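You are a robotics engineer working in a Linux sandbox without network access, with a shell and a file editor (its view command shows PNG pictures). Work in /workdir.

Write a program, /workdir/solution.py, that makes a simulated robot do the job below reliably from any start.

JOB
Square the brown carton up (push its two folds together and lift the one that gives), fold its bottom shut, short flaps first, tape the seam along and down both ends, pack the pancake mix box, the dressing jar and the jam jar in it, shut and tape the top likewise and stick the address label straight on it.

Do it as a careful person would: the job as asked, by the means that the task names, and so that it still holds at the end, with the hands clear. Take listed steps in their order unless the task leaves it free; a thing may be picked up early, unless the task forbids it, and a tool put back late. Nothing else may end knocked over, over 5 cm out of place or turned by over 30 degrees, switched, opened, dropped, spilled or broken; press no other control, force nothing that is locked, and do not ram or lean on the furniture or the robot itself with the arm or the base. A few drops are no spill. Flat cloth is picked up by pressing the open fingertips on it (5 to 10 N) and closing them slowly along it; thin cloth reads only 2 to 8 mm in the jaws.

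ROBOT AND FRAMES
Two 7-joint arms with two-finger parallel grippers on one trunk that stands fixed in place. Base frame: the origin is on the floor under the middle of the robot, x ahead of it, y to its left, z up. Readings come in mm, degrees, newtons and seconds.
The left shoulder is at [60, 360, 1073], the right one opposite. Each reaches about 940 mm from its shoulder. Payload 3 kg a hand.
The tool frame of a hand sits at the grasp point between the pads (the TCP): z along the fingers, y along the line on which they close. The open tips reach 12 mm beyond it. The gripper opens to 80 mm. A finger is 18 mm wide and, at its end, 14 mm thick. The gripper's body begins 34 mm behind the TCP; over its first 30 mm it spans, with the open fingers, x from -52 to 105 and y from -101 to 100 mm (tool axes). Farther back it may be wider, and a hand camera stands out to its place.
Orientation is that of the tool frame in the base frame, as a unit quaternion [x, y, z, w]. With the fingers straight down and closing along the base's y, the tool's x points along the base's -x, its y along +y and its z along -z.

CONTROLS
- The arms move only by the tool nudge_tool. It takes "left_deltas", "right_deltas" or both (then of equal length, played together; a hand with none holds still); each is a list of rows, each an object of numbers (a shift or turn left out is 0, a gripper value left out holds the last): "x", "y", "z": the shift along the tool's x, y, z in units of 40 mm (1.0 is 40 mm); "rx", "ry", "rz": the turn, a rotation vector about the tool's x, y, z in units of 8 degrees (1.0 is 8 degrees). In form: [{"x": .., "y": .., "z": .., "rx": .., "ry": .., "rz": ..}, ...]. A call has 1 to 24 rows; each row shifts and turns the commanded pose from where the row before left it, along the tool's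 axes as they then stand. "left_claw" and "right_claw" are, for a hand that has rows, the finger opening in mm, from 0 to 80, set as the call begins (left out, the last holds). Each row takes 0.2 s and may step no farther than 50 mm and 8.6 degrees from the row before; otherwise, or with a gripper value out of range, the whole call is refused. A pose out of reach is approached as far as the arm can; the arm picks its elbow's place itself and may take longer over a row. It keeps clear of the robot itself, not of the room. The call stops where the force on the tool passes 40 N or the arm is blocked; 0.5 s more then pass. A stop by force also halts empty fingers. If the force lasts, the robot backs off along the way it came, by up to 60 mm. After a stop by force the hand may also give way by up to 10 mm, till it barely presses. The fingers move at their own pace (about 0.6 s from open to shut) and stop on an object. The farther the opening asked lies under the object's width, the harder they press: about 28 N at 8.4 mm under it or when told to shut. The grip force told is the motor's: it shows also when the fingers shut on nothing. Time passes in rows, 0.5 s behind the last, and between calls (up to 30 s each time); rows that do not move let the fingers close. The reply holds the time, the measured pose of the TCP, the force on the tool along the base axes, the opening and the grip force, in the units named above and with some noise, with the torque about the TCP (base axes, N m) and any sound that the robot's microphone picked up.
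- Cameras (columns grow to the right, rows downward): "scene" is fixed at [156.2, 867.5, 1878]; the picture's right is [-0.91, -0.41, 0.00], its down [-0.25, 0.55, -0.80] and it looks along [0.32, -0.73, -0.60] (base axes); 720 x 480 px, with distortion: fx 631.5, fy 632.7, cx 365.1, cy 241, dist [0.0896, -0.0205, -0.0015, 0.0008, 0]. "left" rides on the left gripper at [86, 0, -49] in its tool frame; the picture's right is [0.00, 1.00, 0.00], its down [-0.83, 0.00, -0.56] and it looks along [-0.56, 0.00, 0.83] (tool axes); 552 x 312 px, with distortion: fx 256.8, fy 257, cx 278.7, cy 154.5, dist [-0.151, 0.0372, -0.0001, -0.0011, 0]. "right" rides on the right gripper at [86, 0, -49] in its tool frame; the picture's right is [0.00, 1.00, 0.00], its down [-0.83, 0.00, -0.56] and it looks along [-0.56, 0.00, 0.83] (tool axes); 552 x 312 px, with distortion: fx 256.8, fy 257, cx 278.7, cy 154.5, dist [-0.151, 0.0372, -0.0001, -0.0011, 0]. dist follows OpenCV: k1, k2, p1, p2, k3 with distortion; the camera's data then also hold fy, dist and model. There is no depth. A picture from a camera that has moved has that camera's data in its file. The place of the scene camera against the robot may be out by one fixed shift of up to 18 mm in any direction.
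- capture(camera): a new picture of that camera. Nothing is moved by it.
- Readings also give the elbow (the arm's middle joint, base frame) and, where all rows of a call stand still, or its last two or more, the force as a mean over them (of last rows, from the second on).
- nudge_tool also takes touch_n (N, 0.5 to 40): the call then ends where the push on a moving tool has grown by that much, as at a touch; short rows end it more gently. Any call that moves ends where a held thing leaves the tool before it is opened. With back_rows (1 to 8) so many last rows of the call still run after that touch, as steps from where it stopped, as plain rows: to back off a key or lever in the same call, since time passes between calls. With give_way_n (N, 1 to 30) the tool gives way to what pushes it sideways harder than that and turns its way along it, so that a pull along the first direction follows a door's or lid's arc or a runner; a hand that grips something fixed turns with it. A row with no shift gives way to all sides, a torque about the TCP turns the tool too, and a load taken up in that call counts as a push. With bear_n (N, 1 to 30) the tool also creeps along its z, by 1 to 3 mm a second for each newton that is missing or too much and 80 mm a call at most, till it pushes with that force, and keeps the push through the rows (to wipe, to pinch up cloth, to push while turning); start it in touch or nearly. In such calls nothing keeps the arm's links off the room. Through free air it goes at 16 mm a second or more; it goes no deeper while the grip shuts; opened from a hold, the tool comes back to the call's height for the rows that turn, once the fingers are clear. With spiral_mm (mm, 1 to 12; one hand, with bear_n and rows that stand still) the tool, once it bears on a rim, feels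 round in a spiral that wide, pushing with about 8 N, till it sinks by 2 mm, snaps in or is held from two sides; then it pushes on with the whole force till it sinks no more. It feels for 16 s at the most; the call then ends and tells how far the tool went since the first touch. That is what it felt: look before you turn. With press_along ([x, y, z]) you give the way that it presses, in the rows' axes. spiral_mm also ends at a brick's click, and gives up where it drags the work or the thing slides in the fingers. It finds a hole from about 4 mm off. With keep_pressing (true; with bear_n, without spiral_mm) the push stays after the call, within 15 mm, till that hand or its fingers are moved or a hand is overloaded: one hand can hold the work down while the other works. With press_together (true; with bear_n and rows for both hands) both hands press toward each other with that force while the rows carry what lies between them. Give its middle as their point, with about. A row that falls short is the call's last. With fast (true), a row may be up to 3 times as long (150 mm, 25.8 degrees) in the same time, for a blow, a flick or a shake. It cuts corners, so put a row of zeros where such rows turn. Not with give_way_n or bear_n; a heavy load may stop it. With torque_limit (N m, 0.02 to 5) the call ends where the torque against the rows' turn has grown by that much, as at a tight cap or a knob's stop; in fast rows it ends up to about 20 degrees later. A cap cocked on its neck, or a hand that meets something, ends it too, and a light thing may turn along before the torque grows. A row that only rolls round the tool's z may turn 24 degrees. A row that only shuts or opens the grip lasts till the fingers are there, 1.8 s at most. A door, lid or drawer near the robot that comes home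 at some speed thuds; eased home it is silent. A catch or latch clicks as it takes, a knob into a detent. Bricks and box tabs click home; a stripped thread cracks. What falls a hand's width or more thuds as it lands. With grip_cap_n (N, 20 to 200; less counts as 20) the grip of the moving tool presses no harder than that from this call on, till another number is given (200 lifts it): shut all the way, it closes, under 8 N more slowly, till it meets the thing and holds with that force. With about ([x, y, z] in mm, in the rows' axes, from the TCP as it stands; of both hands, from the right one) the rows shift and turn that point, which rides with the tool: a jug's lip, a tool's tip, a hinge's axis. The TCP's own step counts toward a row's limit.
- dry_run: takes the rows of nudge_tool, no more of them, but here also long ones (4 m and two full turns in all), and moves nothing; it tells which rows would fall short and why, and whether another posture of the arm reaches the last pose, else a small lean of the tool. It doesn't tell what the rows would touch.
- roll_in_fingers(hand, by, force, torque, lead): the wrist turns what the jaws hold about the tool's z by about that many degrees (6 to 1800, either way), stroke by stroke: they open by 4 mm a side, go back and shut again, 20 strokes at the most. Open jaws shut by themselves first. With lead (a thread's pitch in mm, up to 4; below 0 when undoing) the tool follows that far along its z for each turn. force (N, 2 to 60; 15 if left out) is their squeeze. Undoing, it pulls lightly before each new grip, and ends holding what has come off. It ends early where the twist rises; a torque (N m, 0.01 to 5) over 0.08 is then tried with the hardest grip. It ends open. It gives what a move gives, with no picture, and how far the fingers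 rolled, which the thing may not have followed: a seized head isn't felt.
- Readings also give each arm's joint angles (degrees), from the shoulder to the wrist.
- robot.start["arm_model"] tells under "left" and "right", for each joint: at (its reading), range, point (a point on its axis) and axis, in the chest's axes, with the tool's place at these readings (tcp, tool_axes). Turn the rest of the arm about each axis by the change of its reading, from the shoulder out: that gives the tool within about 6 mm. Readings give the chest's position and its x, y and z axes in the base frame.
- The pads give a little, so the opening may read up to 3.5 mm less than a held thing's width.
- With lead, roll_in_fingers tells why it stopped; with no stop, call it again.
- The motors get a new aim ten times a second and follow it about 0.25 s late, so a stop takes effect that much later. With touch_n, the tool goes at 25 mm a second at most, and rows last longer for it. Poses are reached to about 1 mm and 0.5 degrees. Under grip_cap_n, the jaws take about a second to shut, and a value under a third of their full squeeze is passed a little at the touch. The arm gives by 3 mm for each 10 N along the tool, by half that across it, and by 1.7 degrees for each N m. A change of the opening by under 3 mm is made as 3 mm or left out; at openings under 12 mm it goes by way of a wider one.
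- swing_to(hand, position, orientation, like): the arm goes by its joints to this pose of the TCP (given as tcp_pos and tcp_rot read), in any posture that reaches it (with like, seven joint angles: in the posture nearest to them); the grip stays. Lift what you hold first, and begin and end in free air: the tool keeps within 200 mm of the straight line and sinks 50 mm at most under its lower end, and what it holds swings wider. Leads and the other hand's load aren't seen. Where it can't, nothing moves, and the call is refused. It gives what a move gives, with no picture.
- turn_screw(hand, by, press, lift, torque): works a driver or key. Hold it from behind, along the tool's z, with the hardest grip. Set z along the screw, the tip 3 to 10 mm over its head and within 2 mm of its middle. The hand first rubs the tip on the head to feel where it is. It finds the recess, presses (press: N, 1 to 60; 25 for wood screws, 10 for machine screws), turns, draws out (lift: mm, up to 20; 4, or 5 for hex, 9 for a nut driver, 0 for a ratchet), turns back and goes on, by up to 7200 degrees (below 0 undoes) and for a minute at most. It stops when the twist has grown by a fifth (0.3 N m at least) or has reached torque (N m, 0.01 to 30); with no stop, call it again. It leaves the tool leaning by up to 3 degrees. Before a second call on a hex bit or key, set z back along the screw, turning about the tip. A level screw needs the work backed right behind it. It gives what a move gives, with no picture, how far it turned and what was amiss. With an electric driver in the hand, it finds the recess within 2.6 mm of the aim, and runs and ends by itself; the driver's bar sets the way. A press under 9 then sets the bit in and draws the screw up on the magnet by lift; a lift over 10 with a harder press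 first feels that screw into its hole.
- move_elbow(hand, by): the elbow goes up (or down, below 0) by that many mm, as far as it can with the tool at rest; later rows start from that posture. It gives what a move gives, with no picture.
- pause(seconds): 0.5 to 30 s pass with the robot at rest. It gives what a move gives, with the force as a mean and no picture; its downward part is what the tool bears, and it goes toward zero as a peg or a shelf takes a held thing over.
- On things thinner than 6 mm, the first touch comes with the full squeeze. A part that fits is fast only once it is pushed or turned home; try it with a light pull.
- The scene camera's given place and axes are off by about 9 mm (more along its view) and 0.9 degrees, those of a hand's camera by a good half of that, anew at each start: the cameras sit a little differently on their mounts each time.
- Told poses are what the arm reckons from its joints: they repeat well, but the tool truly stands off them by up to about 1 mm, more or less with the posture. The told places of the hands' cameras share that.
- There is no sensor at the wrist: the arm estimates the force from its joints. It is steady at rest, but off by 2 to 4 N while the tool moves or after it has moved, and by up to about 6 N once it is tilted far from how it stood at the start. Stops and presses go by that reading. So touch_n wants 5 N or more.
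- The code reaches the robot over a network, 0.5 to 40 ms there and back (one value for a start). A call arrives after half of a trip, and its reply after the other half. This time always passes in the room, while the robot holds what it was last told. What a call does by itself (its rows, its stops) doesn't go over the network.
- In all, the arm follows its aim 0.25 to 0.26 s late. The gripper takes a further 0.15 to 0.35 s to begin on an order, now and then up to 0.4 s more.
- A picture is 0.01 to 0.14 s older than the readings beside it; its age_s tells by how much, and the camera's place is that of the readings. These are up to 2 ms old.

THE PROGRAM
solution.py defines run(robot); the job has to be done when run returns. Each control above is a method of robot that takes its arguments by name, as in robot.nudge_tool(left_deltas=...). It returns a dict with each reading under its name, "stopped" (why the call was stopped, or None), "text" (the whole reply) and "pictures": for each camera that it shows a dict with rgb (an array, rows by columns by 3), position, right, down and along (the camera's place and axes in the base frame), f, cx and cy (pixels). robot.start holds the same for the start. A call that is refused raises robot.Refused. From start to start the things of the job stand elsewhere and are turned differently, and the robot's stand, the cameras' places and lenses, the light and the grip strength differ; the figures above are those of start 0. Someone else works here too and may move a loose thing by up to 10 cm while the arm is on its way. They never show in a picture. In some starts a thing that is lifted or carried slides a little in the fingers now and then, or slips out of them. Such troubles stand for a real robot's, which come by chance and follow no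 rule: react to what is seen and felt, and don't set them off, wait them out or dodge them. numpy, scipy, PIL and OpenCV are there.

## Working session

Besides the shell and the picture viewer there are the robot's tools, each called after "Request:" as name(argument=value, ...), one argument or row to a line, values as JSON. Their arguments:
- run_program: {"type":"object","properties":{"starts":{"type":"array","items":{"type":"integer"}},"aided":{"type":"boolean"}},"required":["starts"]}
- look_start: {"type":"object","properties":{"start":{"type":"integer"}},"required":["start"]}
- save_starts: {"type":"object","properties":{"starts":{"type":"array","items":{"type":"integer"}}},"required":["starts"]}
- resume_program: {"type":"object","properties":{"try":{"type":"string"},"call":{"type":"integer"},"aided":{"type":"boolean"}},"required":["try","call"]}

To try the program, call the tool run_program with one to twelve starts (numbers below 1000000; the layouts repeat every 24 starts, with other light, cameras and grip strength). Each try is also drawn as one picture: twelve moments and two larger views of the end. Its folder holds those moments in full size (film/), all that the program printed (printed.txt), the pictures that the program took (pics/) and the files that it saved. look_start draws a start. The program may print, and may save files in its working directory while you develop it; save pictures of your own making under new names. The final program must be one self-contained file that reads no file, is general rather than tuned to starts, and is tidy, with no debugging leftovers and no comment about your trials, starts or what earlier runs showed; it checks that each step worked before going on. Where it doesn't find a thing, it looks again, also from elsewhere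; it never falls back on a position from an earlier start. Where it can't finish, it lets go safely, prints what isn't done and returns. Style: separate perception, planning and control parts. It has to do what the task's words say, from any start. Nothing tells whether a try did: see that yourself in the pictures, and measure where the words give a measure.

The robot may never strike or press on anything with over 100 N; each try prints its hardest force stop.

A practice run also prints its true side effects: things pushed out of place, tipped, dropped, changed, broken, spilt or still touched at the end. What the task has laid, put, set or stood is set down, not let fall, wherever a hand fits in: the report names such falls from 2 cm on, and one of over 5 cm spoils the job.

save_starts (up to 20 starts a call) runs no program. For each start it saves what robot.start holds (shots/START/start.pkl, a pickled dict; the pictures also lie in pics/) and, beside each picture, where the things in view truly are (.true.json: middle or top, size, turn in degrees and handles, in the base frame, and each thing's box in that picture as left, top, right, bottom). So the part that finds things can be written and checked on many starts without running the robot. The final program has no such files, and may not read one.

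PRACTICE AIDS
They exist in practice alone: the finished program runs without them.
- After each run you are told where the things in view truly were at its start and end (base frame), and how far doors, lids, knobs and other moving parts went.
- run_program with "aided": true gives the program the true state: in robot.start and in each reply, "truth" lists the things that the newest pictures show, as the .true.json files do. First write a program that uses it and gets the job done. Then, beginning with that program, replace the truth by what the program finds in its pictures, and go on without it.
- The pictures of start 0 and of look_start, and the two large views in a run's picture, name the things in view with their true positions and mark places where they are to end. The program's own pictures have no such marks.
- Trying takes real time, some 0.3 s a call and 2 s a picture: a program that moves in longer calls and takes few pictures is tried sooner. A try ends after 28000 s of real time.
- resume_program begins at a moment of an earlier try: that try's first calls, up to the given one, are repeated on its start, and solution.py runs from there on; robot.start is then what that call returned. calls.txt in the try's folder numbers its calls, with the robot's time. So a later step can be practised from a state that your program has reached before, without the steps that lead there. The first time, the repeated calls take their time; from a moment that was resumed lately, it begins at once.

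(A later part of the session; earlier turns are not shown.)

```bash
cd /workdir; cat src/30_arms.py src/50_body.py
```

```text
# =============================================================================================
# Planning: the arms
# =============================================================================================

TIP_CAMERA_SIDE, TIP_FAR_SIDE = vec(9, 0, 12), vec(-9, 0, 12)      # edges of the fingertips, tool frame
HAND_BALLS = np.array(                                             # x, y, z, radius in the tool frame
    [(0, y, -56, 24) for y in range(-80, 81, 20)]
    + [(0, -45, -85, 30), (0, 0, -85, 32), (0, 45, -85, 30), (-38, 0, -58, 19), (-38, 0, -72, 19),
       (88, 0, -62, 25), (52, 0, -75, 15), (0, 0, -125, 46), (0, -55, -122, 32), (0, 55, -122, 32),
       (0, 0, -170, 48), (0, 0, -210, 54)], float)
STRAIGHT_ELBOW = 30            # the fourth joint's reading when the arm is stretched
ENOUGH_MARGIN = 22             # degrees from the joints' limits beyond which nothing is gained
ENOUGH_ROOM = 25               # mm from obstacles beyond which nothing is gained
STRIDE = 35, 9                 # mm and degrees between the poses at which a path is checked
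NO_LOAD = np.zeros((0, 4))


def finger_balls(opening):
    return np.array([(0, side * (opening / 2 + out), z, radius) for side in (-1, 1)
                     for out, z, radius in ((7, 3, 9), (9, -10, 11), (13, -24, 13))], float)


class Arm:
    """The kinematics of one arm, worked out for many postures at once."""

    def __init__(self, model, chest):
        self.zero = np.array(model['at'], float)
        self.limits = np.array(model['range'], float)
        self.limits[3, 0] = STRAIGHT_ELBOW
        self.points = chest.outer(model['point'])
        self.axes = np.array([unit(chest.R @ axis) for axis in model['axis']])
        self.tool = chest @ Pose(model['tcp'], np.array(model['tool_axes'], float).T)
        self.cross = np.array([np.cross(np.eye(3), axis) for axis in self.axes])
        self.shoulder = self.points[0]

    def chain(self, q):
        """The tool's places and orientations, and the joints' points and axes."""
        angles = np.radians(q - self.zero)[:, :, None, None]
        spins = np.eye(3) + np.sin(angles) * self.cross + (1 - np.cos(angles)) * (self.cross @ self.cross)
        R, t = np.broadcast_to(np.eye(3), (len(q), 3, 3)), np.zeros((len(q), 3))
        points, directions = np.empty((len(q), 7, 3)), np.empty((len(q), 7, 3))
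        for i in range(7):
            points[:, i], directions[:, i] = R @ self.points[i] + t, R @ self.axes[i]
            R = R @ spins[:, i]
            t = points[:, i] - R @ self.points[i]
        return R @ self.tool.p + t, R @ self.tool.R, points, directions

    def nearer(self, q, pose):
        """The least joint motion toward a pose, and how far off the tool was (mm)."""
        p, R, points, directions = self.chain(q)
        Q = pose.R @ R.transpose(0, 2, 1)
        spin = np.stack([Q[:, 2, 1] - Q[:, 1, 2], Q[:, 0, 2] - Q[:, 2, 0], Q[:, 1, 0] - Q[:, 0, 1]], 1) / 2
        size = np.linalg.norm(spin, axis=1) + 1e-12
        spin *= (np.arctan2(size, (np.trace(Q, axis1=1, axis2=2) - 1) / 2) / size)[:, None]
        error = np.hstack([(pose.p - p) / 300, spin])
        J = np.concatenate([np.cross(directions, p[:, None] - points) / 300, directions], 2)
        step = np.degrees(J @ np.linalg.solve(J.transpose(0, 2, 1) @ J + 4e-4 * np.eye(6), error[:, :, None]))[:, :, 0]
        step *= np.minimum(1, 25 / (np.abs(step).max(axis=1, keepdims=True) + 1e-9))
        return q + step, 300 * np.linalg.norm(error, axis=1)

    def postures(self, pose, count=90):
        """Different postures that reach a pose."""
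        q = np.random.RandomState(0).uniform(self.limits[:, 0] * 0.85, self.limits[:, 1] * 0.85, (count, 7))
        q[:, 1], q[:, 3] = np.abs(q[:, 1]) * 0.8, 100
        for _ in range(32):
            q, off = self.nearer(q, pose)
            q = np.clip(q, self.limits[:, 0] + 4, self.limits[:, 1] - 4)
        kept = []
        for posture in q[off < 1]:
            if all(np.abs(posture - other).max() > 8 for other in kept):
                kept.append(posture)
        return np.array(kept).reshape(-1, 7)

    def follow(self, q, path):
        """The postures along a path (steps, postures, joints) and each one's least margin to the limits."""
        trail, lost = [q], np.zeros(len(q), bool)
        for pose in subdivide([path], *STRIDE)[0]:
            for _ in range(3):
                q, off = self.nearer(q, pose)
            lost |= (off > 3) | (np.abs(q - trail[-1]).max(axis=1) > 35)
            trail.append(q)
            if lost.all():
                break
        trail = np.array(trail)
        return trail, np.where(lost, -99, self.margin(trail).min(axis=0))

    def margin(self, q):
        return np.minimum(q - self.limits[:, 0], self.limits[:, 1] - q).min(axis=-1)

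    def balls(self, q, extra=NO_LOAD):
        """The middles and radii of balls that cover forearm, wrist, hand and what rides on the tool."""
        p, R, points, directions = self.chain(q)
        riding = np.vstack([HAND_BALLS, extra])
        elbow, wrist, across = points[:, 3], points[:, 5], directions[:, 5]
        links = [(wrist, 58), (wrist + 70 * across, 52), (wrist + (elbow - wrist) * 0.25 + 60 * across, 48),
                 ((elbow + wrist) / 2, 62), (wrist + (elbow - wrist) * 0.75, 66), (elbow, 80)]
        middles = np.concatenate([np.stack([middle for middle, _ in links], 1),
                                  p[:, None] + riding[:, :3] @ R.transpose(0, 2, 1)], 1)
        return middles, np.concatenate([[radius for _, radius in links], riding[:, 3]])

    def sweep(self, q, path):
        """The arm's balls at each pose of a path that it follows from one posture."""
        trail = self.follow(q, path)[0][:, 0]
        return self.balls(trail[np.minimum(np.arange(len(path)), len(trail) - 1)])

    def room(self, trail, solids, extra=NO_LOAD, other=None):
        """For each posture's trail, the least distance to the solids and to the other arm's balls (still or in step)."""
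        middles, radii = self.balls(trail.reshape(-1, 7), extra)
        own = len(radii) - len(extra)
        least = np.minimum(clearance(middles, [solid for solid in solids if not solid.support], radii),
                           clearance(middles[:, :own], [solid for solid in solids if solid.support], radii[:own]))
        least, middles = least.reshape(trail.shape[:2]), middles.reshape(*trail.shape[:2], -1, 3)
        for k, radius in enumerate(other[1] if other else ()):
            apart = np.linalg.norm(middles - other[0][:, None, None, k], axis=-1) - radii - radius
            least = np.minimum(least, apart.min(axis=-1))
        return least.min(axis=0)

    def rate(self, q, path, solids, extra=NO_LOAD, other=None):
        """How well each posture follows a path; at 0 it meets a limit or an obstacle."""
        if not len(q):
            return np.zeros(0)
        trail, margin = self.follow(q, path)
        score = np.minimum(margin, ENOUGH_MARGIN)
        able = margin > 0
        if able.any():
            room = self.room(trail[:, able], solids, extra, other)
            score[able] = np.minimum(score[able], 3 + room) + np.minimum(room, ENOUGH_ROOM) / 10 + score[able] / 10
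        return score

    def best_rating(self, path, solids=(), extra=NO_LOAD):
        return self.rate(self.postures(path[0]), path, solids, extra).max(initial=-99)


def tilt_and_twist(R):
    """An orientation as a tilt from straight down (rotation vector) and a twist about the fingers."""
    axis = np.cross(-Z, R[:, 2])
    size = np.linalg.norm(axis)
    tilt = axis / size * math.atan2(size, -R[2, 2]) if size > 1e-9 else np.zeros(3)
    return tilt, bearing((DOWN.T @ from_rotvec(-tilt) @ R)[:, 0])


def crossings(start, end):
    """Ways from one pose to another that keep the fingers as low as they can, twisting either way round."""
    (tilt0, twist0), (tilt1, twist1) = tilt_and_twist(start.R), tilt_and_twist(end.R)
    short = wrap(twist1 - twist0)
    for twist in (short, short - math.copysign(360, short)):
        if abs(twist) < 320:
            count = max(3, math.ceil(abs(twist) / 30))
            yield [Pose(start.p + (end.p - start.p) * share,
                        from_rotvec(tilt0 + (tilt1 - tilt0) * share) @ DOWN @ turn(Z, twist0 + twist * share))
                   for share in np.linspace(0, 1, count + 1)]


class Routes:
    """Finds ways through free air for one arm, from where it stands."""

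    HEIGHTS = (0, 960, 1040, 1120, 1200)
    GOOD = 18

    def __init__(self, arm, q, start, solids, extra, other):
        self.arm, self.q, self.start = arm, q, start
        self.solids, self.extra, self.other = solids, extra, other

    def toward(self, goal, rate):
        """Yields (poses before a swing, the swing's posture or None, poses after), the best first.

        rate tells how good the postures are in which the arm may arrive."""
        found, tried = [], set()
        for height in self.HEIGHTS:
            lifted, hover = (pose.at_height(max(height, pose.p[2])) for pose in (self.start, goal))
            if (lifted.p[2], hover.p[2]) in tried:
                continue
            tried.add((lifted.p[2], hover.p[2]))
            for crossing in self.direct(lifted, hover):
                way = crossing + [goal]
                rating, q = self.travel(self.q, [self.start] + way)
                if rating[0] > 0:
                    rating = min(rating[0], rate(q)[0])
                    if rating >= self.GOOD:
                        yield [], None, way
                    else:
                        found.append((rating, ([], None, way)))
            if 1000 < height < 1200:
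                found += self.swings(lifted, hover, goal, rate)
        found.sort(key=lambda entry: -entry[0])
        yield from (route for rating, route in found[:8] if rating > 0)

    def direct(self, lifted, hover):
        """Straight crossings, then ones that bend toward the robot, to the arm's own side or away from the robot."""
        outward = unit(level((lifted.p + hover.p) / 2 - self.arm.shoulder))
        aside = np.cross(Z, outward) * np.sign(self.arm.shoulder[1])
        for bend in (0 * Z, -110 * outward, 160 * aside, 70 * outward, 160 * aside - 110 * outward):
            for crossing in crossings(lifted, hover):
                shares = np.linspace(0, 1, len(crossing))
                yield [pose.moved(bend * sin(180 * share)) for pose, share in zip(crossing, shares)]

    def travel(self, q, way):
        """Rates a way through free air.  Where it starts or ends near something, it may stay that near."""
        trail, margin = self.arm.follow(q, way)
        if (margin <= 0).all():
            return margin, trail[-1]
        return np.minimum(np.minimum(margin + 8, 30), self.clearness(trail)), trail[-1]

    def clearness(self, trail):
        room, *ends = (self.arm.room(part, self.solids, self.extra, self.other) for part in (trail, trail[:1], trail[-1:]))
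        return np.where(room >= np.maximum(np.minimum(*ends), -8) - 1, 30, room - 6)

    def swings(self, lifted, hover, goal, rate):
        rating, q = self.travel(self.q, [self.start, lifted])
        postures = self.arm.postures(hover)
        if rating[0] <= 0 or not len(postures):
            return []
        ratings, arrived = self.travel(postures, [hover, goal])
        ratings = np.minimum(ratings, rate(arrived))
        trail = q + (postures - q) * np.linspace(0, 1, 25)[:, None, None]
        ratings = np.minimum(ratings, self.clearness(trail) - 8) - np.abs(postures - q).max(axis=1) / 60
        return [(rating, ([lifted], posture, [hover, goal])) for rating, posture in zip(ratings, postures)]


# =============================================================================================
# Control: moving the arms
# =============================================================================================

class Body:
    """The robot's readings and its plain moves."""

    def __init__(self, robot):
        self.robot = robot
        self.reading = dict(robot.start)
        self.aim = {hand: self.pose(hand) for hand in HANDS}
        self.sounds = []

    def ask(self, control, **arguments):
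        try:
            reply = getattr(self.robot, control)(**arguments)
        except self.robot.Refused as refusal:
            raise Trouble('the robot refused: %s' % refusal) from refusal
        self.reading.update(reply)
        self.sounds += [word for word in ('rip', 'snap', 'thud') for line in reply['text'].split('\n')
                        if line.startswith('heard') for _ in range(line.count(word))]
        return reply

    def pose(self, hand):
        *axis, w = self.reading[hand + '_tcp_rot']
        size = np.linalg.norm(axis) + 1e-12
        return Pose(self.reading[hand + '_tcp_pos'], from_rotvec(np.array(axis) / size * 2 * math.atan2(size, w)))

    def force(self, hand):
        return np.array(self.reading[hand + '_contact_force'], float)

    def joints(self, hand):
        return np.array([self.reading[hand + '_joint angles']], float)

    def opening(self, hand):
        return self.reading[hand + '_width']

    @staticmethod
    def rows(start, path):
        rows = []
        for before, after in zip([start] + path, path):
            change = before.inverse() @ after
            values = np.concatenate([change.p / 40, np.degrees(to_rotvec(change.R)) / 8])
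            rows.append(dict(zip(('x', 'y', 'z', 'rx', 'ry', 'rz'), values.tolist())))
        return rows

    def move(self, paths, step=45, swivel=8, claws=None, slack=15, **options):
        """Takes the hands through equally long lists of poses.  Returns whether a touch ended the move."""
        hands = list(paths)
        filled = dict(zip(hands, subdivide([[self.aim[hand]] + list(paths[hand]) for hand in hands], step, swivel)))
        openings = {hand + '_claw': float(width) for hand, width in (claws or {}).items()}
        for first in range(0, len(filled[hands[0]]), 24):
            parts = {hand: filled[hand][first:first + 24] for hand in hands}
            deltas = {hand + '_deltas': self.rows(self.aim[hand], parts[hand]) for hand in hands}
            reply = self.ask('nudge_tool', **deltas, **openings, **options)
            short = [hand for hand in hands if self.pose(hand).distance_to(parts[hand][-1]) > slack
                     or self.pose(hand).angle_to(parts[hand][-1]) > 8]
            for hand in hands:
                self.aim[hand] = self.pose(hand) if reply['stopped'] or hand in short else parts[hand][-1]
            if reply['stopped'] and 'touch_n' in options:
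                return True
            if reply['stopped'] or short:
                raise Trouble(reply['stopped'] or 'the %s hand fell short' % short[0])
        return False

    def go(self, hand, *path, claw=None, **options):
        return self.move({hand: path}, claws=None if claw is None else {hand: claw}, **options)

    def grip(self, hand, width):
        self.ask('nudge_tool', **{hand + '_deltas': [{}], hand + '_claw': float(width)})
        return self.opening(hand)

    def picture(self, hand):
        return self.ask('capture', camera=hand)['pictures'][hand]

    def rest(self, seconds=0.5):
        self.ask('pause', seconds=seconds)

    def swing(self, hand, pose, posture):
        """Takes an arm to a posture.  Returns whether the robot would."""
        spin = to_rotvec(pose.R)
        angle = np.linalg.norm(spin) + 1e-12
        quaternion = (spin / angle * math.sin(angle / 2)).tolist() + [math.cos(angle / 2)]
        try:
            reply = self.ask('swing_to', hand=hand, position=pose.p.tolist(), orientation=quaternion, like=posture.tolist())
        except Trouble:
            return False
        self.aim[hand] = self.pose(hand)
        if reply['stopped']:
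            raise Trouble(reply['stopped'])
        return True

    def falls_short(self, hand, path):
        """Whether the robot itself expects this hand to fall short somewhere on a path."""
        rows = self.rows(self.aim[hand], list(path)[:24])
        try:
            return 'fall short' in self.robot.dry_run(**{hand + '_deltas': rows})['text']
        except self.robot.Refused:
            return False


class Mover:
    """Brings a hand through free air to where a path begins, in a posture that can follow the path."""

    def __init__(self, body, room):
        self.body, self.room = body, room
        chest = Pose(body.reading['chest position'], np.array(body.reading['chest axes'], float).T)
        self.arms = {hand: Arm(body.reading['arm_model'][hand], chest) for hand in HANDS}
        self.loads = {hand: NO_LOAD for hand in HANDS}

    def other_arm(self, hand, spare=0):
        """The other arm's balls; the robot keeps a little farther off the thick links."""
        middles, radii = self.arms[OTHER[hand]].balls(self.body.joints(OTHER[hand]), self.carried(OTHER[hand]))
        return middles, radii + spare + 6 * (radii > 45)

    def reach(self, hand, path, handled=(), claw=None, step=45, beside=None, later=()):
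        """Goes to path[0], if need be by way of the parking place.

        The rest of the path may touch the things in handled.  It has to pass the other arm, or the balls beside.
        The poses in later come after it, once the other arm has moved."""
        if claw is not None and abs(claw - self.body.opening(hand)) > 3:
            self.body.grip(hand, claw)
        solids, beside = self.room.solids(*handled), beside or self.other_arm(hand, 0 if len(path) > 1 else 20)

        def rate(q):
            rating = self.arms[hand].rate(q, path, solids, self.carried(hand), beside)
            return np.minimum(rating, self.arms[hand].rate(q, [*path, *later], solids, self.carried(hand))) if later else rating
        if not self.travel(hand, path[0], rate, step):
            possible = rate(self.arms[hand].postures(path[0])).max(initial=0) > 0
            if not (possible and self.park(hand, step) and self.travel(hand, path[0], rate, step)):
                raise Trouble('the %s hand finds no way there' % hand)

    def park(self, hand, step=45):
        """Takes a hand out of the way, with its arm in a plain posture."""
        def rate(q):
            return 40 - np.abs(q[:, [2, 4]]).max(axis=1) / 2
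        return self.travel(hand, PARKS[hand], lambda q: np.maximum(rate(q), 1), step)

    def carried(self, hand):
        return np.vstack([self.loads[hand], finger_balls(self.body.opening(hand))])

    def travel(self, hand, goal, rate, step):
        """Takes the best route to a pose.  Returns whether there was one."""
        body = self.body
        routes = Routes(self.arms[hand], body.joints(hand), body.aim[hand], self.room.solids(), self.carried(hand), self.other_arm(hand))
        for before, posture, after in routes.toward(goal, rate):
            if posture is None and body.falls_short(hand, after):
                continue
            if posture is not None:
                body.go(hand, *before, step=step)
                if not body.swing(hand, after[0], posture):
                    continue
            body.go(hand, *after, step=step)
            return True
        return False

    def reach_both(self, paths, handled, claws):
        """Brings both hands to where their paths begin, in postures that leave room for each other."""
        paths = {hand: paths[hand][:1] + filled for hand, filled in zip(paths, subdivide(list(paths.values()), *STRIDE))}
        left, right = self.arms['left'], self.arms['right']
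        postures = left.postures(paths['left'][0])
        ratings = left.rate(postures, paths['left'], self.room.solids(*handled))
        if ratings.max(initial=0) <= 0:
            raise Trouble('the left hand cannot reach there')
        likely = postures[[np.argmax(ratings - np.abs(postures - self.body.joints('left')).max(axis=1) / 20)]]
        self.reach('right', paths['right'], handled, claws['right'], beside=left.sweep(likely, paths['left']))
        self.reach('left', paths['left'], handled, claws['left'], beside=right.sweep(self.body.joints('right'), paths['right']))
```

```bash
cd /workdir; cat src/40_plans.py
```

```text
# =============================================================================================
# Planning: the paths of the steps
# =============================================================================================

SIDES = {'left': 1, 'right': -1}
LONG_WALLS = {'left': LEFT, 'right': RIGHT}


def by_hand(pairs):
    return {hand: [pair[hand] for pair in pairs] for hand in pairs[0]}


# ---- squaring the carton up

def fold_grip(floor, skew, left_push, right_push):
    """Fingertips in the notches of both folds.  The left hand leans out as the wall rises toward its camera."""
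    lean = ramp(skew, (15, 30, 45, 60, 70, 90), (10, 12, 25, 38, 45, 63))
    left_height = max(CARD, 1.5 + 18 * sin(lean), 2 + 61 * sin(lean) - 56 * cos(lean))
    crease = floor.at(0, -LENGTH / 2, CARD)
    left = crease + floor.y * math.sqrt(LENGTH ** 2 - (left_height - CARD) ** 2) + Z * (left_height - CARD)
    right = crease + (Z * sin(skew) - floor.y * cos(skew)) * (WIDTH - right_push)
    return {'left': Pose.touching(left + unit(right - left) * left_push, leaning(-floor.y, lean), TIP_CAMERA_SIDE),
            'right': Pose.touching(right, leaning(floor.y, 10), TIP_CAMERA_SIDE)}


def fold_approach(floor, skew=2):
    apart = fold_grip(floor, skew, -7, -7)
    return {hand: [pose.raised(110), pose.raised(12), pose] for hand, pose in apart.items()}


def fold_lift(start, goal, first=2):
    """The folds are pushed together and the right one is lifted, while the carton is slid to its goal."""
    pairs = []
    for skew in span(first, 90, 4):
        push = ramp(skew, (6, 15, 30, 45, 70, 78), (8, 6, 4, 3, 3, 1))
        pairs.append(fold_grip(start.toward(goal, ramp(skew, (max(20, first), 86), (0, 1))), skew, push, push))
    return by_hand(pairs + [fold_grip(goal, 90, 1, 4)])


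def fold_release(floor):
    pose = fold_grip(floor, 90, 1, 4)['left']
    return [pose.moved(floor.y * 8 - Z * 3), pose.moved(floor.y * 22 - Z * 2), pose.moved(floor.y * 45 + Z * 60),
            pose.moved(floor.y * 60 + Z * 200)]


def fold_arc(floor, first, last):
    """The right fingertips alone carry their fold on, bearing on it so that the carton stays put."""
    return [fold_grip(floor, skew, 0, ramp(skew, (90, 115, 133), (4, 2.5, 1.5)) if last > first else -1)['right']
            for skew in span(first, last, 4)]


# ---- standing it up

def flap_pinch(carton, aside, camera):
    """A level hand on the edge of the uppermost flap of the lying tube."""
    flap = carton.flap(LEFT)
    pointing = turn(Z, -20) @ -flap.z
    return Pose(flap.at(0, 0, FLAP - 11) + carton.floor().y * aside, axes(pointing, camera * np.cross(Z, pointing)))


def standing_up(carton, place):
    """The carton's poses from lying to standing on its flaps at a place."""
    floor, poses = carton.floor(), []
    swivel = wrap(place.yaw - floor.yaw + 90, 180)
    swivel += 180 if swivel < 0 else 0
    for share in np.linspace(0, 1, 13):
        tip = 90 * ramp(share, (0, 0.7), (0, 1))
        under = (WIDTH / 2 + CARD) * cos(tip) + ON_FLAPS * sin(tip)
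        middle = floor.p + (place.p - floor.p) * share + Z * (under + 25)
        poses.append(Pose(middle, turn(Z, swivel * ramp(share, (0.1, 1), (0, 1))) @ turn(floor.y, tip) @ carton.pose.R))
    return poses + [poses[-1].raised(-19), poses[-1].raised(-26.5)]


def flap_slide(carton, goal, camera):
    """A hand comes down on the edge of the right flap of the standing carton, and slides the carton by it."""
    flap = carton.flap(RIGHT)
    pinch = Pose(flap.at(0, 0, FLAP - 10), axes(-flap.z, camera * flap.x))
    return [pinch.backed(50)] + riding(pinch, [carton.pose, carton.pose.raised(1), goal.raised(1)])


# ---- folding the flaps

def short_fold(carton, wall, angle, press):
    """The shut right fingertips ride on the free edge of a short flap."""
    inward = -carton.wall(wall).y
    edge = carton.flap(wall, min(angle, 90)).at(0, CARD / 2, FLAP) + carton.pose.y * 15 - inward * 2
    sunk = press + 59 * math.tan(math.radians(max(0, angle - 90)))
    return Pose.touching(edge - Z * sunk, leaning(carton.pose.y, 28), TIP_FAR_SIDE)


def short_folding(carton, wall):
    first = carton.upper[wall]
    touch = short_fold(carton, wall, first, 0)
    fold = [short_fold(carton, wall, angle, ramp(angle, (0, 20, 45, 90), (6, 4.5, 2, 0.5)))
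            for angle in span(first, 110, 5)]
    back = [short_fold(carton, wall, angle, -2) for angle in span(100, 40, 10)]
    return [touch.raised(35), touch.raised(4)], fold, back + [back[-1].raised(40)]


def short_hold(carton, angle):
    """The right fingertips on the free edges of both short flaps, and the opening with which they keep to the edges."""
    height = SHORT_HINGE + FLAP * cos(angle) + CARD / 2 * sin(angle) - 0.5
    return (Pose.touching(carton.pose.at(0, 15, height), leaning(carton.pose.y, 28), TIP_FAR_SIDE),
            ramp(angle, (55, 65, 75, 90), (80, 68, 60, 56)))


def long_fold(carton, hand, angle, press):
    """Shut fingertips ride on the free edge of a long flap; the left ones keep clear of the holding hand."""
    along, out, back, twist = (-85, 35, 35, 18) if hand == 'left' else (36, 30, 5, 0)
    box, wall = carton.pose, LONG_WALLS[hand]
    pointing = -Z - carton.wall(wall).y * math.tan(math.radians(out)) + box.x * math.tan(math.radians(back))
    edge = carton.flap(wall, angle).at(0, CARD / 2, FLAP) + box.x * along
    return Pose.touching(edge - Z * press, axes(pointing, -box.x) @ turn(Z, twist), TIP_CAMERA_SIDE)


def long_folding(carton, hand, first, last):
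    return [long_fold(carton, hand, angle, ramp(angle, (-30, 0, 20, 45, 90), (3, 4.5, 5.5, 2.5, 0)))
            for angle in span(first, last, 5)]


def seam_press(carton, depth=11):
    """The left fingertips astride the seam, at its near end."""
    lid = carton.lid()
    return Pose.touching(lid.at(-82, 0, -depth), leaning(-lid.x, -35), TIP_CAMERA_SIDE)


def side_press(carton, depth=13):
    """The left fingertips on the left flap, beside the gun's track."""
    lid = carton.lid()
    return Pose.touching(lid.at(20, 52, -depth), leaning(lid.y, -45), TIP_CAMERA_SIDE)


# ---- turning it over

SQUEEZE = 9              # mm by which each hand is sent into its wall


def tipped(carton, site):
    """The carton after a quarter turn: from bottom up on to its far end, and from there upright."""
    if carton.stands():
        return carton.changed(pose=site @ Pose((15, 0, LENGTH / 2 + CARD), turn(Y, 90) @ turn(Z, 90 - carton.skew)))
    return Carton(site.raised(ON_BOTTOM), lower=SHUT, skew=180 - carton.skew)


def pivot(carton, aside):
    """An upright frame between the long walls, aside from their middle along the tube."""
    return Pose(carton.pose.at(0, 0, aside), axes(carton.pose.y, np.cross(carton.pose.y, Z)) @ turn(X, 90))


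def wall_press(middle, side, angle, cone, press):
    """Fingertips on a long wall; the wrist points toward the robot at angle 0 and straight up at 90."""
    outward = side * middle.y
    wrist = outward * sin(cone) + (middle.z * sin(angle) - middle.x * cos(angle)) * cos(cone)
    return Pose.touching(middle.p + outward * (WIDTH / 2 + CARD - press), axes(-wrist, outward), TIP_FAR_SIDE)


def squeeze(middle, turned, press):
    """The left fingertips are a pivot; the open right ones turn the carton about it."""
    return {'left': wall_press(middle, 1, 75, 50, press), 'right': wall_press(middle, -1, 35 + turned, 45, press)}


def quarter_turn(carton, site):
    """Both hands' paths: down beside the carton, on to its walls, round with it, off the walls, and up."""
    aside = 0 if carton.stands() else 10
    start, goal = pivot(carton, -aside), pivot(tipped(carton, site), aside)
    below, beside = start.p[2] - site.p[2], goal.p[2] - site.p[2]
    turning = [squeeze(start.raised(12), 0, SQUEEZE)]
    for turned in span(0, 90, 7.5):
        height = site.p[2] + below * cos(turned) + beside * sin(turned) + 14
        turning.append(squeeze(start.toward(goal, turned / 90).at_height(height), turned, SQUEEZE))
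    return [by_hand(pairs) for pairs in (
        [squeeze(start.raised(130), 0, -25), squeeze(start, 0, -25), squeeze(start, 0, -6)],
        [squeeze(start, 0, SQUEEZE)],
        turning + [squeeze(goal.raised(5), 90, SQUEEZE), squeeze(goal.raised(-0.5), 90, SQUEEZE)],
        [squeeze(goal, 90, -15)],
        [squeeze(goal.raised(25), 90, -25), squeeze(goal.raised(190), 90, -60)])]


# ---- opening the top out for packing

def flap_push(flap, R, reach, face):
    """The fingertips' nearest edge on a flap's inner (-1) or outer (+1) face."""
    tip = min((TIP_CAMERA_SIDE, TIP_FAR_SIDE), key=lambda tip: face * (R @ tip) @ flap.y)
    return Pose.touching(flap.at(0, face * CARD / 2, reach), R, tip)


def long_spread(carton, angle):
    lean = ramp(-angle, (0, 40, 90), (22, 20, 8))
    return {hand: flap_push(carton.flap(wall, angle), leaning(carton.wall(wall).y, -lean), 63, -1)
            for hand, wall in LONG_WALLS.items()}


def long_gather(carton, angle, lean=35):
    """The fingers lift the spread long flaps by their edges, then push on their outer faces."""
    poses = {}
    for hand, wall in LONG_WALLS.items():
        flap, R = carton.flap(wall, angle), leaning(carton.wall(wall).y, -lean)
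        poses[hand] = (Pose.touching(flap.at(0, CARD / 2, FLAP), R, TIP_FAR_SIDE - 14 * Z) if angle < -lean
                       else Pose.touching(flap.at(0, CARD / 2, FLAP - 14), R, TIP_FAR_SIDE))
    return poses


# ---- taping

GUN_HOLD = Pose(GUN_GRIP, axes(-Z, -X))


def gun_pose(lid, along, height, pitch):
    """The gun with its roller's middle at this place over the seam, its handle raised by pitch."""
    forward, up = lid.x * cos(pitch) - Z * sin(pitch), lid.x * sin(pitch) + Z * cos(pitch)
    return Pose.touching(lid.at(along, 0, height), np.column_stack([forward, up, np.cross(forward, up)]), GUN_ROLLER)


def tape_track(extra=0, down=58):
    """Stretches of (along, height, pitch) of the roller: up the far end, along the seam, down the near end.

    The roller is sent into the card, and farthest at the far end, where the gun yields most in the fingers."""
    end, (far_gap, top_gap, near_gap) = LENGTH / 2 + CARD, ROLLER_RADIUS - vec(8.5, 3.5, 4.5) - extra
    far = [(end + far_gap, height, 95) for height in span(-down, 0, 10)]
    far += [(end + ramp(a, (0, 90), (far_gap, top_gap)) * cos(a), top_gap * sin(a), 95 - a * 20 / 90) for a in span(15, 90, 15)]
    top = [(along, top_gap, ramp(along, (-end, end), (35, 75))) for along in span(end, -end, 12)]
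    near = [(-end - near_gap * sin(a), top_gap * cos(a), 35 - a * 50 / 90) for a in span(10, 90, 10)]
    near += [(-end - near_gap, height, -15) for height in span(-8, -down, 10)]
    return far, top, near


def taping(lid, sunk=0, extra=0):
    """The hand's paths along the three stretches and for the cut, with a gun that has sunk so far out of the fingers.

    For the cut the roller backs off the near end and the handle rises, till the blade faces the wall."""
    tracks = *tape_track(extra), [(-135, -56, pitch) for pitch in span(-15, 55, 7)]
    return [[gun_pose(lid, *stop) @ GUN_HOLD.raised(sunk) for stop in track] for track in tracks]


# ---- labelling

LABEL_ASIDE = -36        # from the seam
LABEL_BALLS = np.array([(x, 0, z, radius) for x in (-20, 20) for z, radius in ((50, 22), (85, 36))], float)


def label_hold(frame, point, pitch, camera):
    """A hand that points along the frame's x and down by pitch, closing in the upright plane."""
    return Pose(point, axes(frame.x * cos(pitch) - Z * sin(pitch), camera * frame.y))


def label_peeling(feeder, camera):
    pinch = label_hold(feeder, feeder.outer(LABEL_END + (6, 0, 13)), 37, camera)
    lifts = ((0, 10), (8, 30), (25, 60), (45, 90), (50, 130))
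    return [pinch.backed(45), pinch] + [pinch.moved(feeder.x * ahead + Z * up) for ahead, up in lifts]


def label_laying(lid, camera):
    """The hanging label's far end is set on a long flap, and the hand comes down in an arc round it."""
    end = lid.at(LABEL_LENGTH / 2, LABEL_ASIDE, 0)
    arc = [label_hold(lid, end + 106 * (Z * sin(angle) - lid.x * cos(angle)), 45, camera) for angle in span(55, 12.5, 5)]
    return [arc[0].raised(50)] + arc


def label_dab(lid, along, depth):
    return Pose.touching(lid.at(along, LABEL_ASIDE, -depth), leaning(-lid.x, 0), 12 * Z)


# ---- taking things

def good_grasp(name, place, camera_side, lean):
    """The fingertips near the top of a good, which leaves the hand high above it."""
    height, aside = (PANCAKE_SIZE[2] - (5 if lean else 0), 0) if name == PANCAKE else (JAR_HEIGHT - 1, -lean / 5)
    return Pose(place.at(0, 0, height) + camera_side * aside, leaning(camera_side, lean))


def hub_press(gun, shoulder, camera, aside, depth):
    """The fingertips on the near half of the gun's roll, leaning as much as the reach asks for."""
    hub = gun.outer(GUN_HUB)
    outward = level(hub - shoulder)
    lean = ramp(np.linalg.norm(outward), (800, 880, 910), (12, 30, 42))
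    return Pose.touching(hub - unit(outward) * 20 - Z * depth, leaning(turn(Z, aside) @ outward * camera, camera * lean),
                         TIP_FAR_SIDE if camera > 0 else TIP_CAMERA_SIDE)


def flat_press(floor, depth):
    """The open fingertips on the middle of the flat carton."""
    return Pose.touching(floor.at(0, -WIDTH / 2, 12 - depth), leaning(-floor.x, 0), 12 * Z)


def riding(pose, places):
    """The poses of a hand that goes with a thing through these places; it has this pose at the first."""
    hold = places[0].inverse() @ pose
    return [place @ hold for place in places]


def load_balls(name, hold):
    """Small balls all over a thing that is held; hold is the tool's pose in the thing's frame."""
    points = hold.inner(np.vstack([solid.surface(55) for solid in SHAPES[name]]))
    return np.column_stack([points, np.full(len(points), 4.0)])


# ---- looking

CAMERA_PLACE, CAMERA_SLANT = vec(86, 0, -49), 34
SURVEY_VIEWS = ((-60, -280, -25), (-20, -20, 5), (-80, 240, 40),              # the target on the table, and the azimuth
                (60, -330, 0), (60, 330, 55), (-120, 0, 25), (0, -200, 30), (0, 200, 15))
CALIBRATING_VIEWS = ((170, 8, 340), (85, 24, 400), (0, 0, 280), (-80, 24, 340))              # azimuth, slant, distance
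OTHER_VIEWS = ((0, 0, 0), (45, 10, 0), (-45, 10, 0), (-20, 5, 30), (20, 5, 0), (0, 15, 130), (-20, 25, 60), (-80, 0, 0), (80, 0, 0))


def viewpoint(target, azimuth, slant, distance):
    """The hand's pose whose camera looks at a target along azimuth, slanting so far from straight down."""
    sight = heading(azimuth) * sin(slant) - Z * cos(slant)
    return Pose.touching(target - sight * distance, leaning(-heading(azimuth), CAMERA_SLANT - slant), CAMERA_PLACE)
```

```bash
cd /workdir; cat src/45_choices.py
```

```text
# =============================================================================================
# Planning: where to work and how to take things
# =============================================================================================

BEST_SITE = vec(648, -215, 0)          # where both hands reach all of the carton best
FOLD_OFFSET = (-20, -110, 0)           # where the carton is squared up, from there
PARKS = {'left': Pose((400, 230, 1100), DOWN), 'right': Pose((430, -520, 1100), DOWN)}
UPRIGHT_REACH = 790                    # from the shoulder, with the fingers straight down
OUTLINES = {name: np.vstack([solid.surface(30) for solid in SHAPES[name]]) for name in (*GOODS, GUN)}
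PACKING_LEANS = {PANCAKE: 15, DRESSING: -14, JAM: -14}
SHIFTING_LEANS = (0, -14, 14, -28, 28)
CARRYING_HEIGHTS = (16, JAR_HEIGHT + 14, 2 * ON_BOTTOM + FLAP + 14)
SLOTS = {PANCAKE: 0, DRESSING: 60, JAM: -60}      # along the carton


def between(first, last, count=8):
    return [first.toward(last, share) for share in np.linspace(0, 1, count + 1)]


def hand_balls(poses, opening=0):
    balls = np.vstack([HAND_BALLS, finger_balls(opening)])
    return np.vstack([np.column_stack([pose.outer(balls[:, :3]), balls[:, 3]]) for pose in poses])


def ball_room(balls, solids):
    return float(clearance(balls[:, :3], solids, balls[:, 3]))


def hand_room(poses, solids, opening=0):
    return ball_room(hand_balls(poses, opening), solids)


def gap(name, place, solids):
    return float(clearance(place.outer(OUTLINES[name]), solids))


class Planner:
    """Chooses places and grasps that suit the room and the arms."""

    def __init__(self, arms, room):
        self.arms, self.room = arms, room

    def on_table(self, points):
        """How far inside the table's edges the outermost of these points is."""
        inside = vec(TABLE_DEPTH, TABLE_WIDTH) / 2 - np.abs(self.room.places[TABLE].inner(points)[..., :2])
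        return float(inside.min())

    def out_from(self, hand, point):
        return level(point - self.arms[hand].shoulder)

    def best(self, paths, *handled, hand='right', opening=0):
        """The path that the arm can follow best."""
        solids, best = self.room.solids(*handled), (0, None)
        for path in paths:
            rating = self.arms[hand].best_rating(path, solids, finger_balls(opening))
            if rating > best[0]:
                best = rating, path
            if rating >= Routes.GOOD + 4:
                break
        if best[1] is None:
            raise Trouble('the %s hand cannot reach there' % hand)
        return best[1]

    @staticmethod
    def slide(name, start, goal, solids):
        """The places through which a thing slides to a goal without meeting these solids, or None."""
        least = min(10, *(gap(name, place, solids) - 2 for place in (start, goal)))
        middle, across = start.toward(goal, 0.5), np.cross(Z, unit(goal.p - start.p + 1e-6 * X))
        for bend in (0, -20, 20, -40, 40, -70, 70):
            way = between(start, middle.moved(across * bend), 4)[:-1] + between(middle.moved(across * bend), goal, 4)
            if clearance(np.vstack([place.outer(OUTLINES[name]) for place in way]), solids) >= least:
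                return way
        return None

    # ---- the places of the carton

    def site(self):
        """Where the carton is to stand: as near the best place as the table allows."""
        table = self.room.places[TABLE]
        corners = block((-LENGTH / 2, LENGTH / 2), (-WIDTH / 2, WIDTH / 2), (0, 0)).corners()
        site = Pose(BEST_SITE).at_height(table.p[2])
        return site.moved(table.x * max(0, -TABLE_DEPTH / 2 - table.inner(site.outer(corners))[:, 0].min()))

    def fold_goal(self):
        site = self.site()
        goal = site @ Pose(FOLD_OFFSET)
        return goal.moved(self.room.places[TABLE].x * max(0, 10 - self.on_table(goal.outer([(-40, -105, 0), (-40, 105, 0)]))))

    def fold_room(self, floor):
        """How much room the hands have at the folds of the flat carton; below 0 it cannot be squared there."""
        poses = fold_grip(floor, 2, -7, -7)
        fixed = self.obstacles(CARTON, *GOODS)
        return min(hand_room(poses.values(), fixed, 30) - 5,
                   830 - np.linalg.norm(self.out_from('left', poses['left'].p)),
                   self.on_table(floor.outer([(0, -LENGTH / 2, 0), (0, LENGTH / 2, 0)])) - 25,
                   25 - abs(floor.yaw))

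    def fold_start(self):
        """Where to slide the flat carton so that both hands get at its folds."""
        now, goal = self.room.carton.floor(), self.fold_goal()
        fixed = self.room.solids(CARTON, TABLE, *GOODS)
        outline = now.inner(np.vstack([solid.surface(60) for solid in self.room.carton.solids()]))
        places = [Pose.upright(goal.at(ahead, aside, 0), yaw) for ahead in range(-30, 91, 15) for aside in range(50, 231, 15)
                  for yaw in np.clip(now.yaw + vec(0, -10, 10, -20), -15, 15)]
        places.sort(key=lambda place: 2 * (place.p - goal.p) @ goal.y + place.distance_to(now) + 3 * place.angle_to(now))
        least = min(5, clearance(now.outer(outline), fixed) - 1)
        for place in places:
            if self.fold_room(place) >= 12 and all(clearance(pose.outer(outline), fixed) >= least for pose in between(now, place)):
                return place
        raise Trouble('there is no room to square the carton up')

    def working_space(self, flat=None):
        """Balls that fill what the carton and the hands sweep low over the table; flat is where the flat carton is slid."""
        site, now = self.site(), self.room.carton
        standing, upright = Carton(site.raised(ON_FLAPS)), Carton(site.raised(ON_BOTTOM))
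        cartons, poses = [now] + [upright.changed(upper=(angle, 0, angle, 0)) for angle in (-100, -135)], []
        if flat is not None:
            goal = self.fold_goal()
            cartons += [Carton.lying(pose, 2) for pose in between(now.floor(), flat, 4)]
            cartons += [Carton.lying(pose, skew) for pose, skew in zip(between(flat, goal, 3), (20, 40, 65, 90))]
            cartons += [Carton(pose) for pose in standing_up(cartons[-1], site)[::2]]
            poses += fold_approach(flat)['left'] + fold_lift(flat, goal)['left'][::2] + fold_release(goal)
        if flat is not None or now.pose.p[2] > upright.pose.p[2] + 20:
            cartons += [Carton(site.moved(site.x * ahead).raised(ON_BOTTOM), lower=SHUT) for ahead in (-30, 30)]
            for stage in (standing if flat is not None else now, tipped(standing, site)):
                poses += [pose for paths in quarter_turn(stage, site) for pose in paths['left']]
        poses += [long_spread(upright, angle)['left'] for angle in (-100, -135)]
        poses += taping(standing.lid())[0][:2]
        points = np.vstack([solid.surface(40) for carton in cartons for solid in carton.solids()])
        balls = np.vstack([hand_balls(poses, 30), np.column_stack([points, np.full(len(points), 6.0)])])
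        return balls[balls[:, 2] - balls[:, 3] < site.p[2] + JAR_HEIGHT + 25]

    # ---- the goods

    def reaches(self, hand, pose, spare=0):
        """Whether a grasp is within the arm's reach, which grows as the hand leans toward its shoulder."""
        outward = self.out_from(hand, pose.p)
        return np.linalg.norm(outward) + spare < UPRIGHT_REACH + 165 * (pose.z @ unit(outward))

    def grasps(self, hand, name, place, leans, solids, spare=0):
        """The grasps of a good at a place that are within reach and clear of these solids, with so much to spare."""
        inward = bearing(-self.out_from(hand, place.p))
        sides = [place.yaw, place.yaw + 180] if name == PANCAKE else [inward + by for by in range(-180, 180, 30)]
        sides.sort(key=lambda side: abs(wrap(side - inward)))
        for lean, side in itertools.product(leans, sides):
            grasp = good_grasp(name, place, heading(side), lean)
            if self.reaches(hand, grasp, spare) and hand_room([grasp, grasp.raised(40), grasp.raised(90)], solids, 76) > 2 + spare / 2:
                yield grasp

    def obstacles(self, *but):
        return [solid for solid in self.room.solids(*but) if not solid.support]

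    def in_way(self, name, place, space, margin=6):
        return ball_room(space, [solid.placed(place) for solid in SHAPES[name]]) < margin

    def at_its_turn(self, name):
        """What will stand round a good when it is to be packed."""
        carton = self.room.carton if self.room.carton.lower == SHUT else Carton(self.site().raised(ON_BOTTOM), lower=SHUT)
        if carton.upper[LEFT] > -30:
            carton = carton.changed(upper=(-68, 0, -68, 0))
        return self.obstacles(CARTON, *GOODS[:GOODS.index(name) + 1]) + carton.solids()

    def packable(self, name, place, spare=0):
        """Whether the right hand will be able to take a good at this place as it has to for packing."""
        return any(self.grasps('right', name, place, [PACKING_LEANS[name]], self.at_its_turn(name), spare))

    def takeable(self, name, place, spare=0):
        """Whether a hand will be able to take a good at this place in some way."""
        solids = self.at_its_turn(name)
        return any(any(self.grasps(hand, name, place, SHIFTING_LEANS, solids, spare)) for hand in HANDS)

    def spare_places(self, name):
        """Free places on the table for a good, the nearest first.  The right side is needed till the carton is upright."""
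        table, now = self.room.places[TABLE], self.room.places[name]
        others = self.obstacles(name)
        spots = np.array([table.at(x, y, 0) for x in np.arange(-TABLE_DEPTH / 2, TABLE_DEPTH / 2, 15)
                          for y in np.arange(-TABLE_WIDTH / 4, TABLE_WIDTH / 2, 15)])
        spots = spots[(clearance(spots[:, None] + 8 * Z, others) > 45) & ((spots[:, 1] > BEST_SITE[1]) | (self.room.carton.lower == SHUT))]
        places = [Pose.upright(spot, now.yaw + by) for spot in spots for by in ((0, -30, 30, -60, 60, 90) if name == PANCAKE else (0,))]
        places.sort(key=lambda place: place.distance_to(now) + abs(wrap(place.yaw - now.yaw)))
        return (place for place in places if self.on_table(place.outer(OUTLINES[name])) > 10 and gap(name, place, others) > 24)

    def shifting(self, name, *wishes):
        """The hand and path that take a good to the nearest place that meets the first wish that can be met.

        The path begins above the good, goes down to it and ends with the good set down."""
        now, solids = self.room.places[name], self.obstacles(name)
        grasps = [(hand, grasp) for lean in SHIFTING_LEANS for hand in ('right', 'left')
                  for grasp in self.grasps(hand, name, now, [lean], solids)]
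        for wish in wishes if grasps else ():
            tried = []
            for place in self.spare_places(name):
                if len(tried) > 30 or any(place.distance_to(old) + place.angle_to(old) < 25 for old in tried) or not wish(place):
                    continue
                tried.append(place)
                ways = (self.slide(name, now.raised(height), place.raised(height), solids) for height in CARRYING_HEIGHTS)
                way = next(filter(None, ways), None)
                for hand, grasp in grasps if way else ():
                    path = [grasp.raised(90)] + riding(grasp, [now] + way + [place])
                    if (self.reaches(hand, path[-1]) and hand_room(path[1:] + [path[-1].raised(45)], solids, 66) > 2
                            and self.arms[hand].best_rating(path, self.room.solids(name), finger_balls(70)) > 4):
                        return hand, path
        raise Trouble('the %s cannot be set aside' % name)

    def clearing(self, name, space):
        """The shift that takes a good out of the working space, if possible to where it can be packed from."""
        def aside(place):
            return not self.in_way(name, place, space, 16)

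        return self.shifting(name, lambda place: aside(place) and self.packable(name, place, 8),
                             lambda place: aside(place) and self.takeable(name, place, 8), aside)

    def fetching(self, name, space):
        """The shift that takes a good to where it can be packed from."""
        now = self.room.places[name]
        return self.shifting(name, lambda place: place.distance_to(now) > 20 and not self.in_way(name, place, space)
                             and self.packable(name, place, 14))

    def freeing(self, name, blocked, space):
        """The shift that takes a good away from another one, which the hands do not get at."""
        near = [solid.placed(self.room.places[blocked]) for solid in SHAPES[blocked]]
        least = gap(name, self.room.places[name], near) + 45
        return self.shifting(name, lambda place: gap(name, place, near) > least and not self.in_way(name, place, space))

    def packing(self, name):
        """The path that puts a good in the open carton.

        The pancake box goes in the middle, where the hand's body just fits lengthwise; it passes the flaps askew."""
        box = self.room.carton.pose
        slot = box @ Pose((SLOTS[name], 0, 2 * CARD - ON_BOTTOM))
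        sides = [box.y, -box.y] if name == PANCAKE else [-box.x * np.sign(SLOTS[name])]
        rim = box.at(0, 0, LONG_HINGE)[2]
        clear = rim + FLAP + 12 + (PANCAKE_SIZE[2] if name == PANCAKE else JAR_HEIGHT)

        def paths():
            lean, others = PACKING_LEANS[name], self.obstacles(name)
            for grasp in self.grasps('right', name, self.room.places[name], [lean], others):
                for side, askew in itertools.product(sides, (35, -35) if name == PANCAKE else (0,)):
                    put, entry = (good_grasp(name, slot, turn(Z, by) @ side, lean) for by in (0, askew))
                    lowering = [entry.at_height(rim + 25), put.at_height(rim + 5), put]
                    for crossing in crossings(grasp.at_height(clear), entry.at_height(clear)):
                        yield [grasp.raised(90), grasp] + crossing + lowering
        return 'right', self.best(paths(), name, CARTON, opening=70)

    # ---- the tape gun

    def grip_room(self, gun):
        """How much room the hand has at the gun's handle; below 0 it cannot take the gun there."""
        grip = gun @ GUN_HOLD
        fixed = self.obstacles(GUN)
        return min(hand_room([grip, grip.raised(60)], fixed, 50) - 2, UPRIGHT_REACH + 15 - np.linalg.norm(self.out_from('right', grip.p)))

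    def gun_slide(self, goal):
        return self.slide(GUN, self.room.places[GUN], goal, self.room.solids(GUN, TABLE))

    def gun_fetching(self):
        """The gun's slide to the nearest place where its handle can be taken."""
        now, others = self.room.places[GUN], self.room.solids(GUN, TABLE)
        hub = Pose(GUN_HUB * (1, 1, 0))
        places = [(now @ hub).moved(vec(ahead, aside, 0)) @ Pose.upright((0, 0, 0), yaw) @ hub.inverse()
                  for ahead in range(-220, 1, 12) for aside in range(-36, 220, 12) for yaw in (0, -10, 10, -20, 20, 30)]
        places.sort(key=lambda place: place.distance_to(now) + 3 * place.angle_to(now))
        for room in (14, 8, 3):
            for place in places:
                if (np.linalg.norm(self.out_from('right', place.outer(GUN_GRIP))) < UPRIGHT_REACH + 15 - room
                        and self.grip_room(place) >= room and gap(GUN, place, others) >= room):
                    way = self.gun_slide(place)
                    if way and any(self.gun_presses(way)):
                        return way
        raise Trouble('there is no room to take the tape gun')

    def gun_presses(self, way):
        """The hand's paths for a slide of the gun that leave it room: above it, touching it, then pressed on it all the way."""
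        far = max((way[0], way[-1]), key=lambda place: np.linalg.norm(self.out_from('right', place.outer(GUN_HUB))))
        fixed = self.obstacles(GUN)
        for aside, camera in itertools.product((0, -20, 20, -40, 40), (-1, 1)):
            path = riding(hub_press(far, self.arms['right'].shoulder, camera, aside, 7), [far] + way)[1:]
            if hand_room(path, fixed, 44) > 2:
                yield [path[0].raised(70), path[0].raised(11)] + path + [path[-1].raised(50)]

    def gun_dragging(self, way):
        return 'right', self.best(self.gun_presses(way), GUN, opening=44)
```

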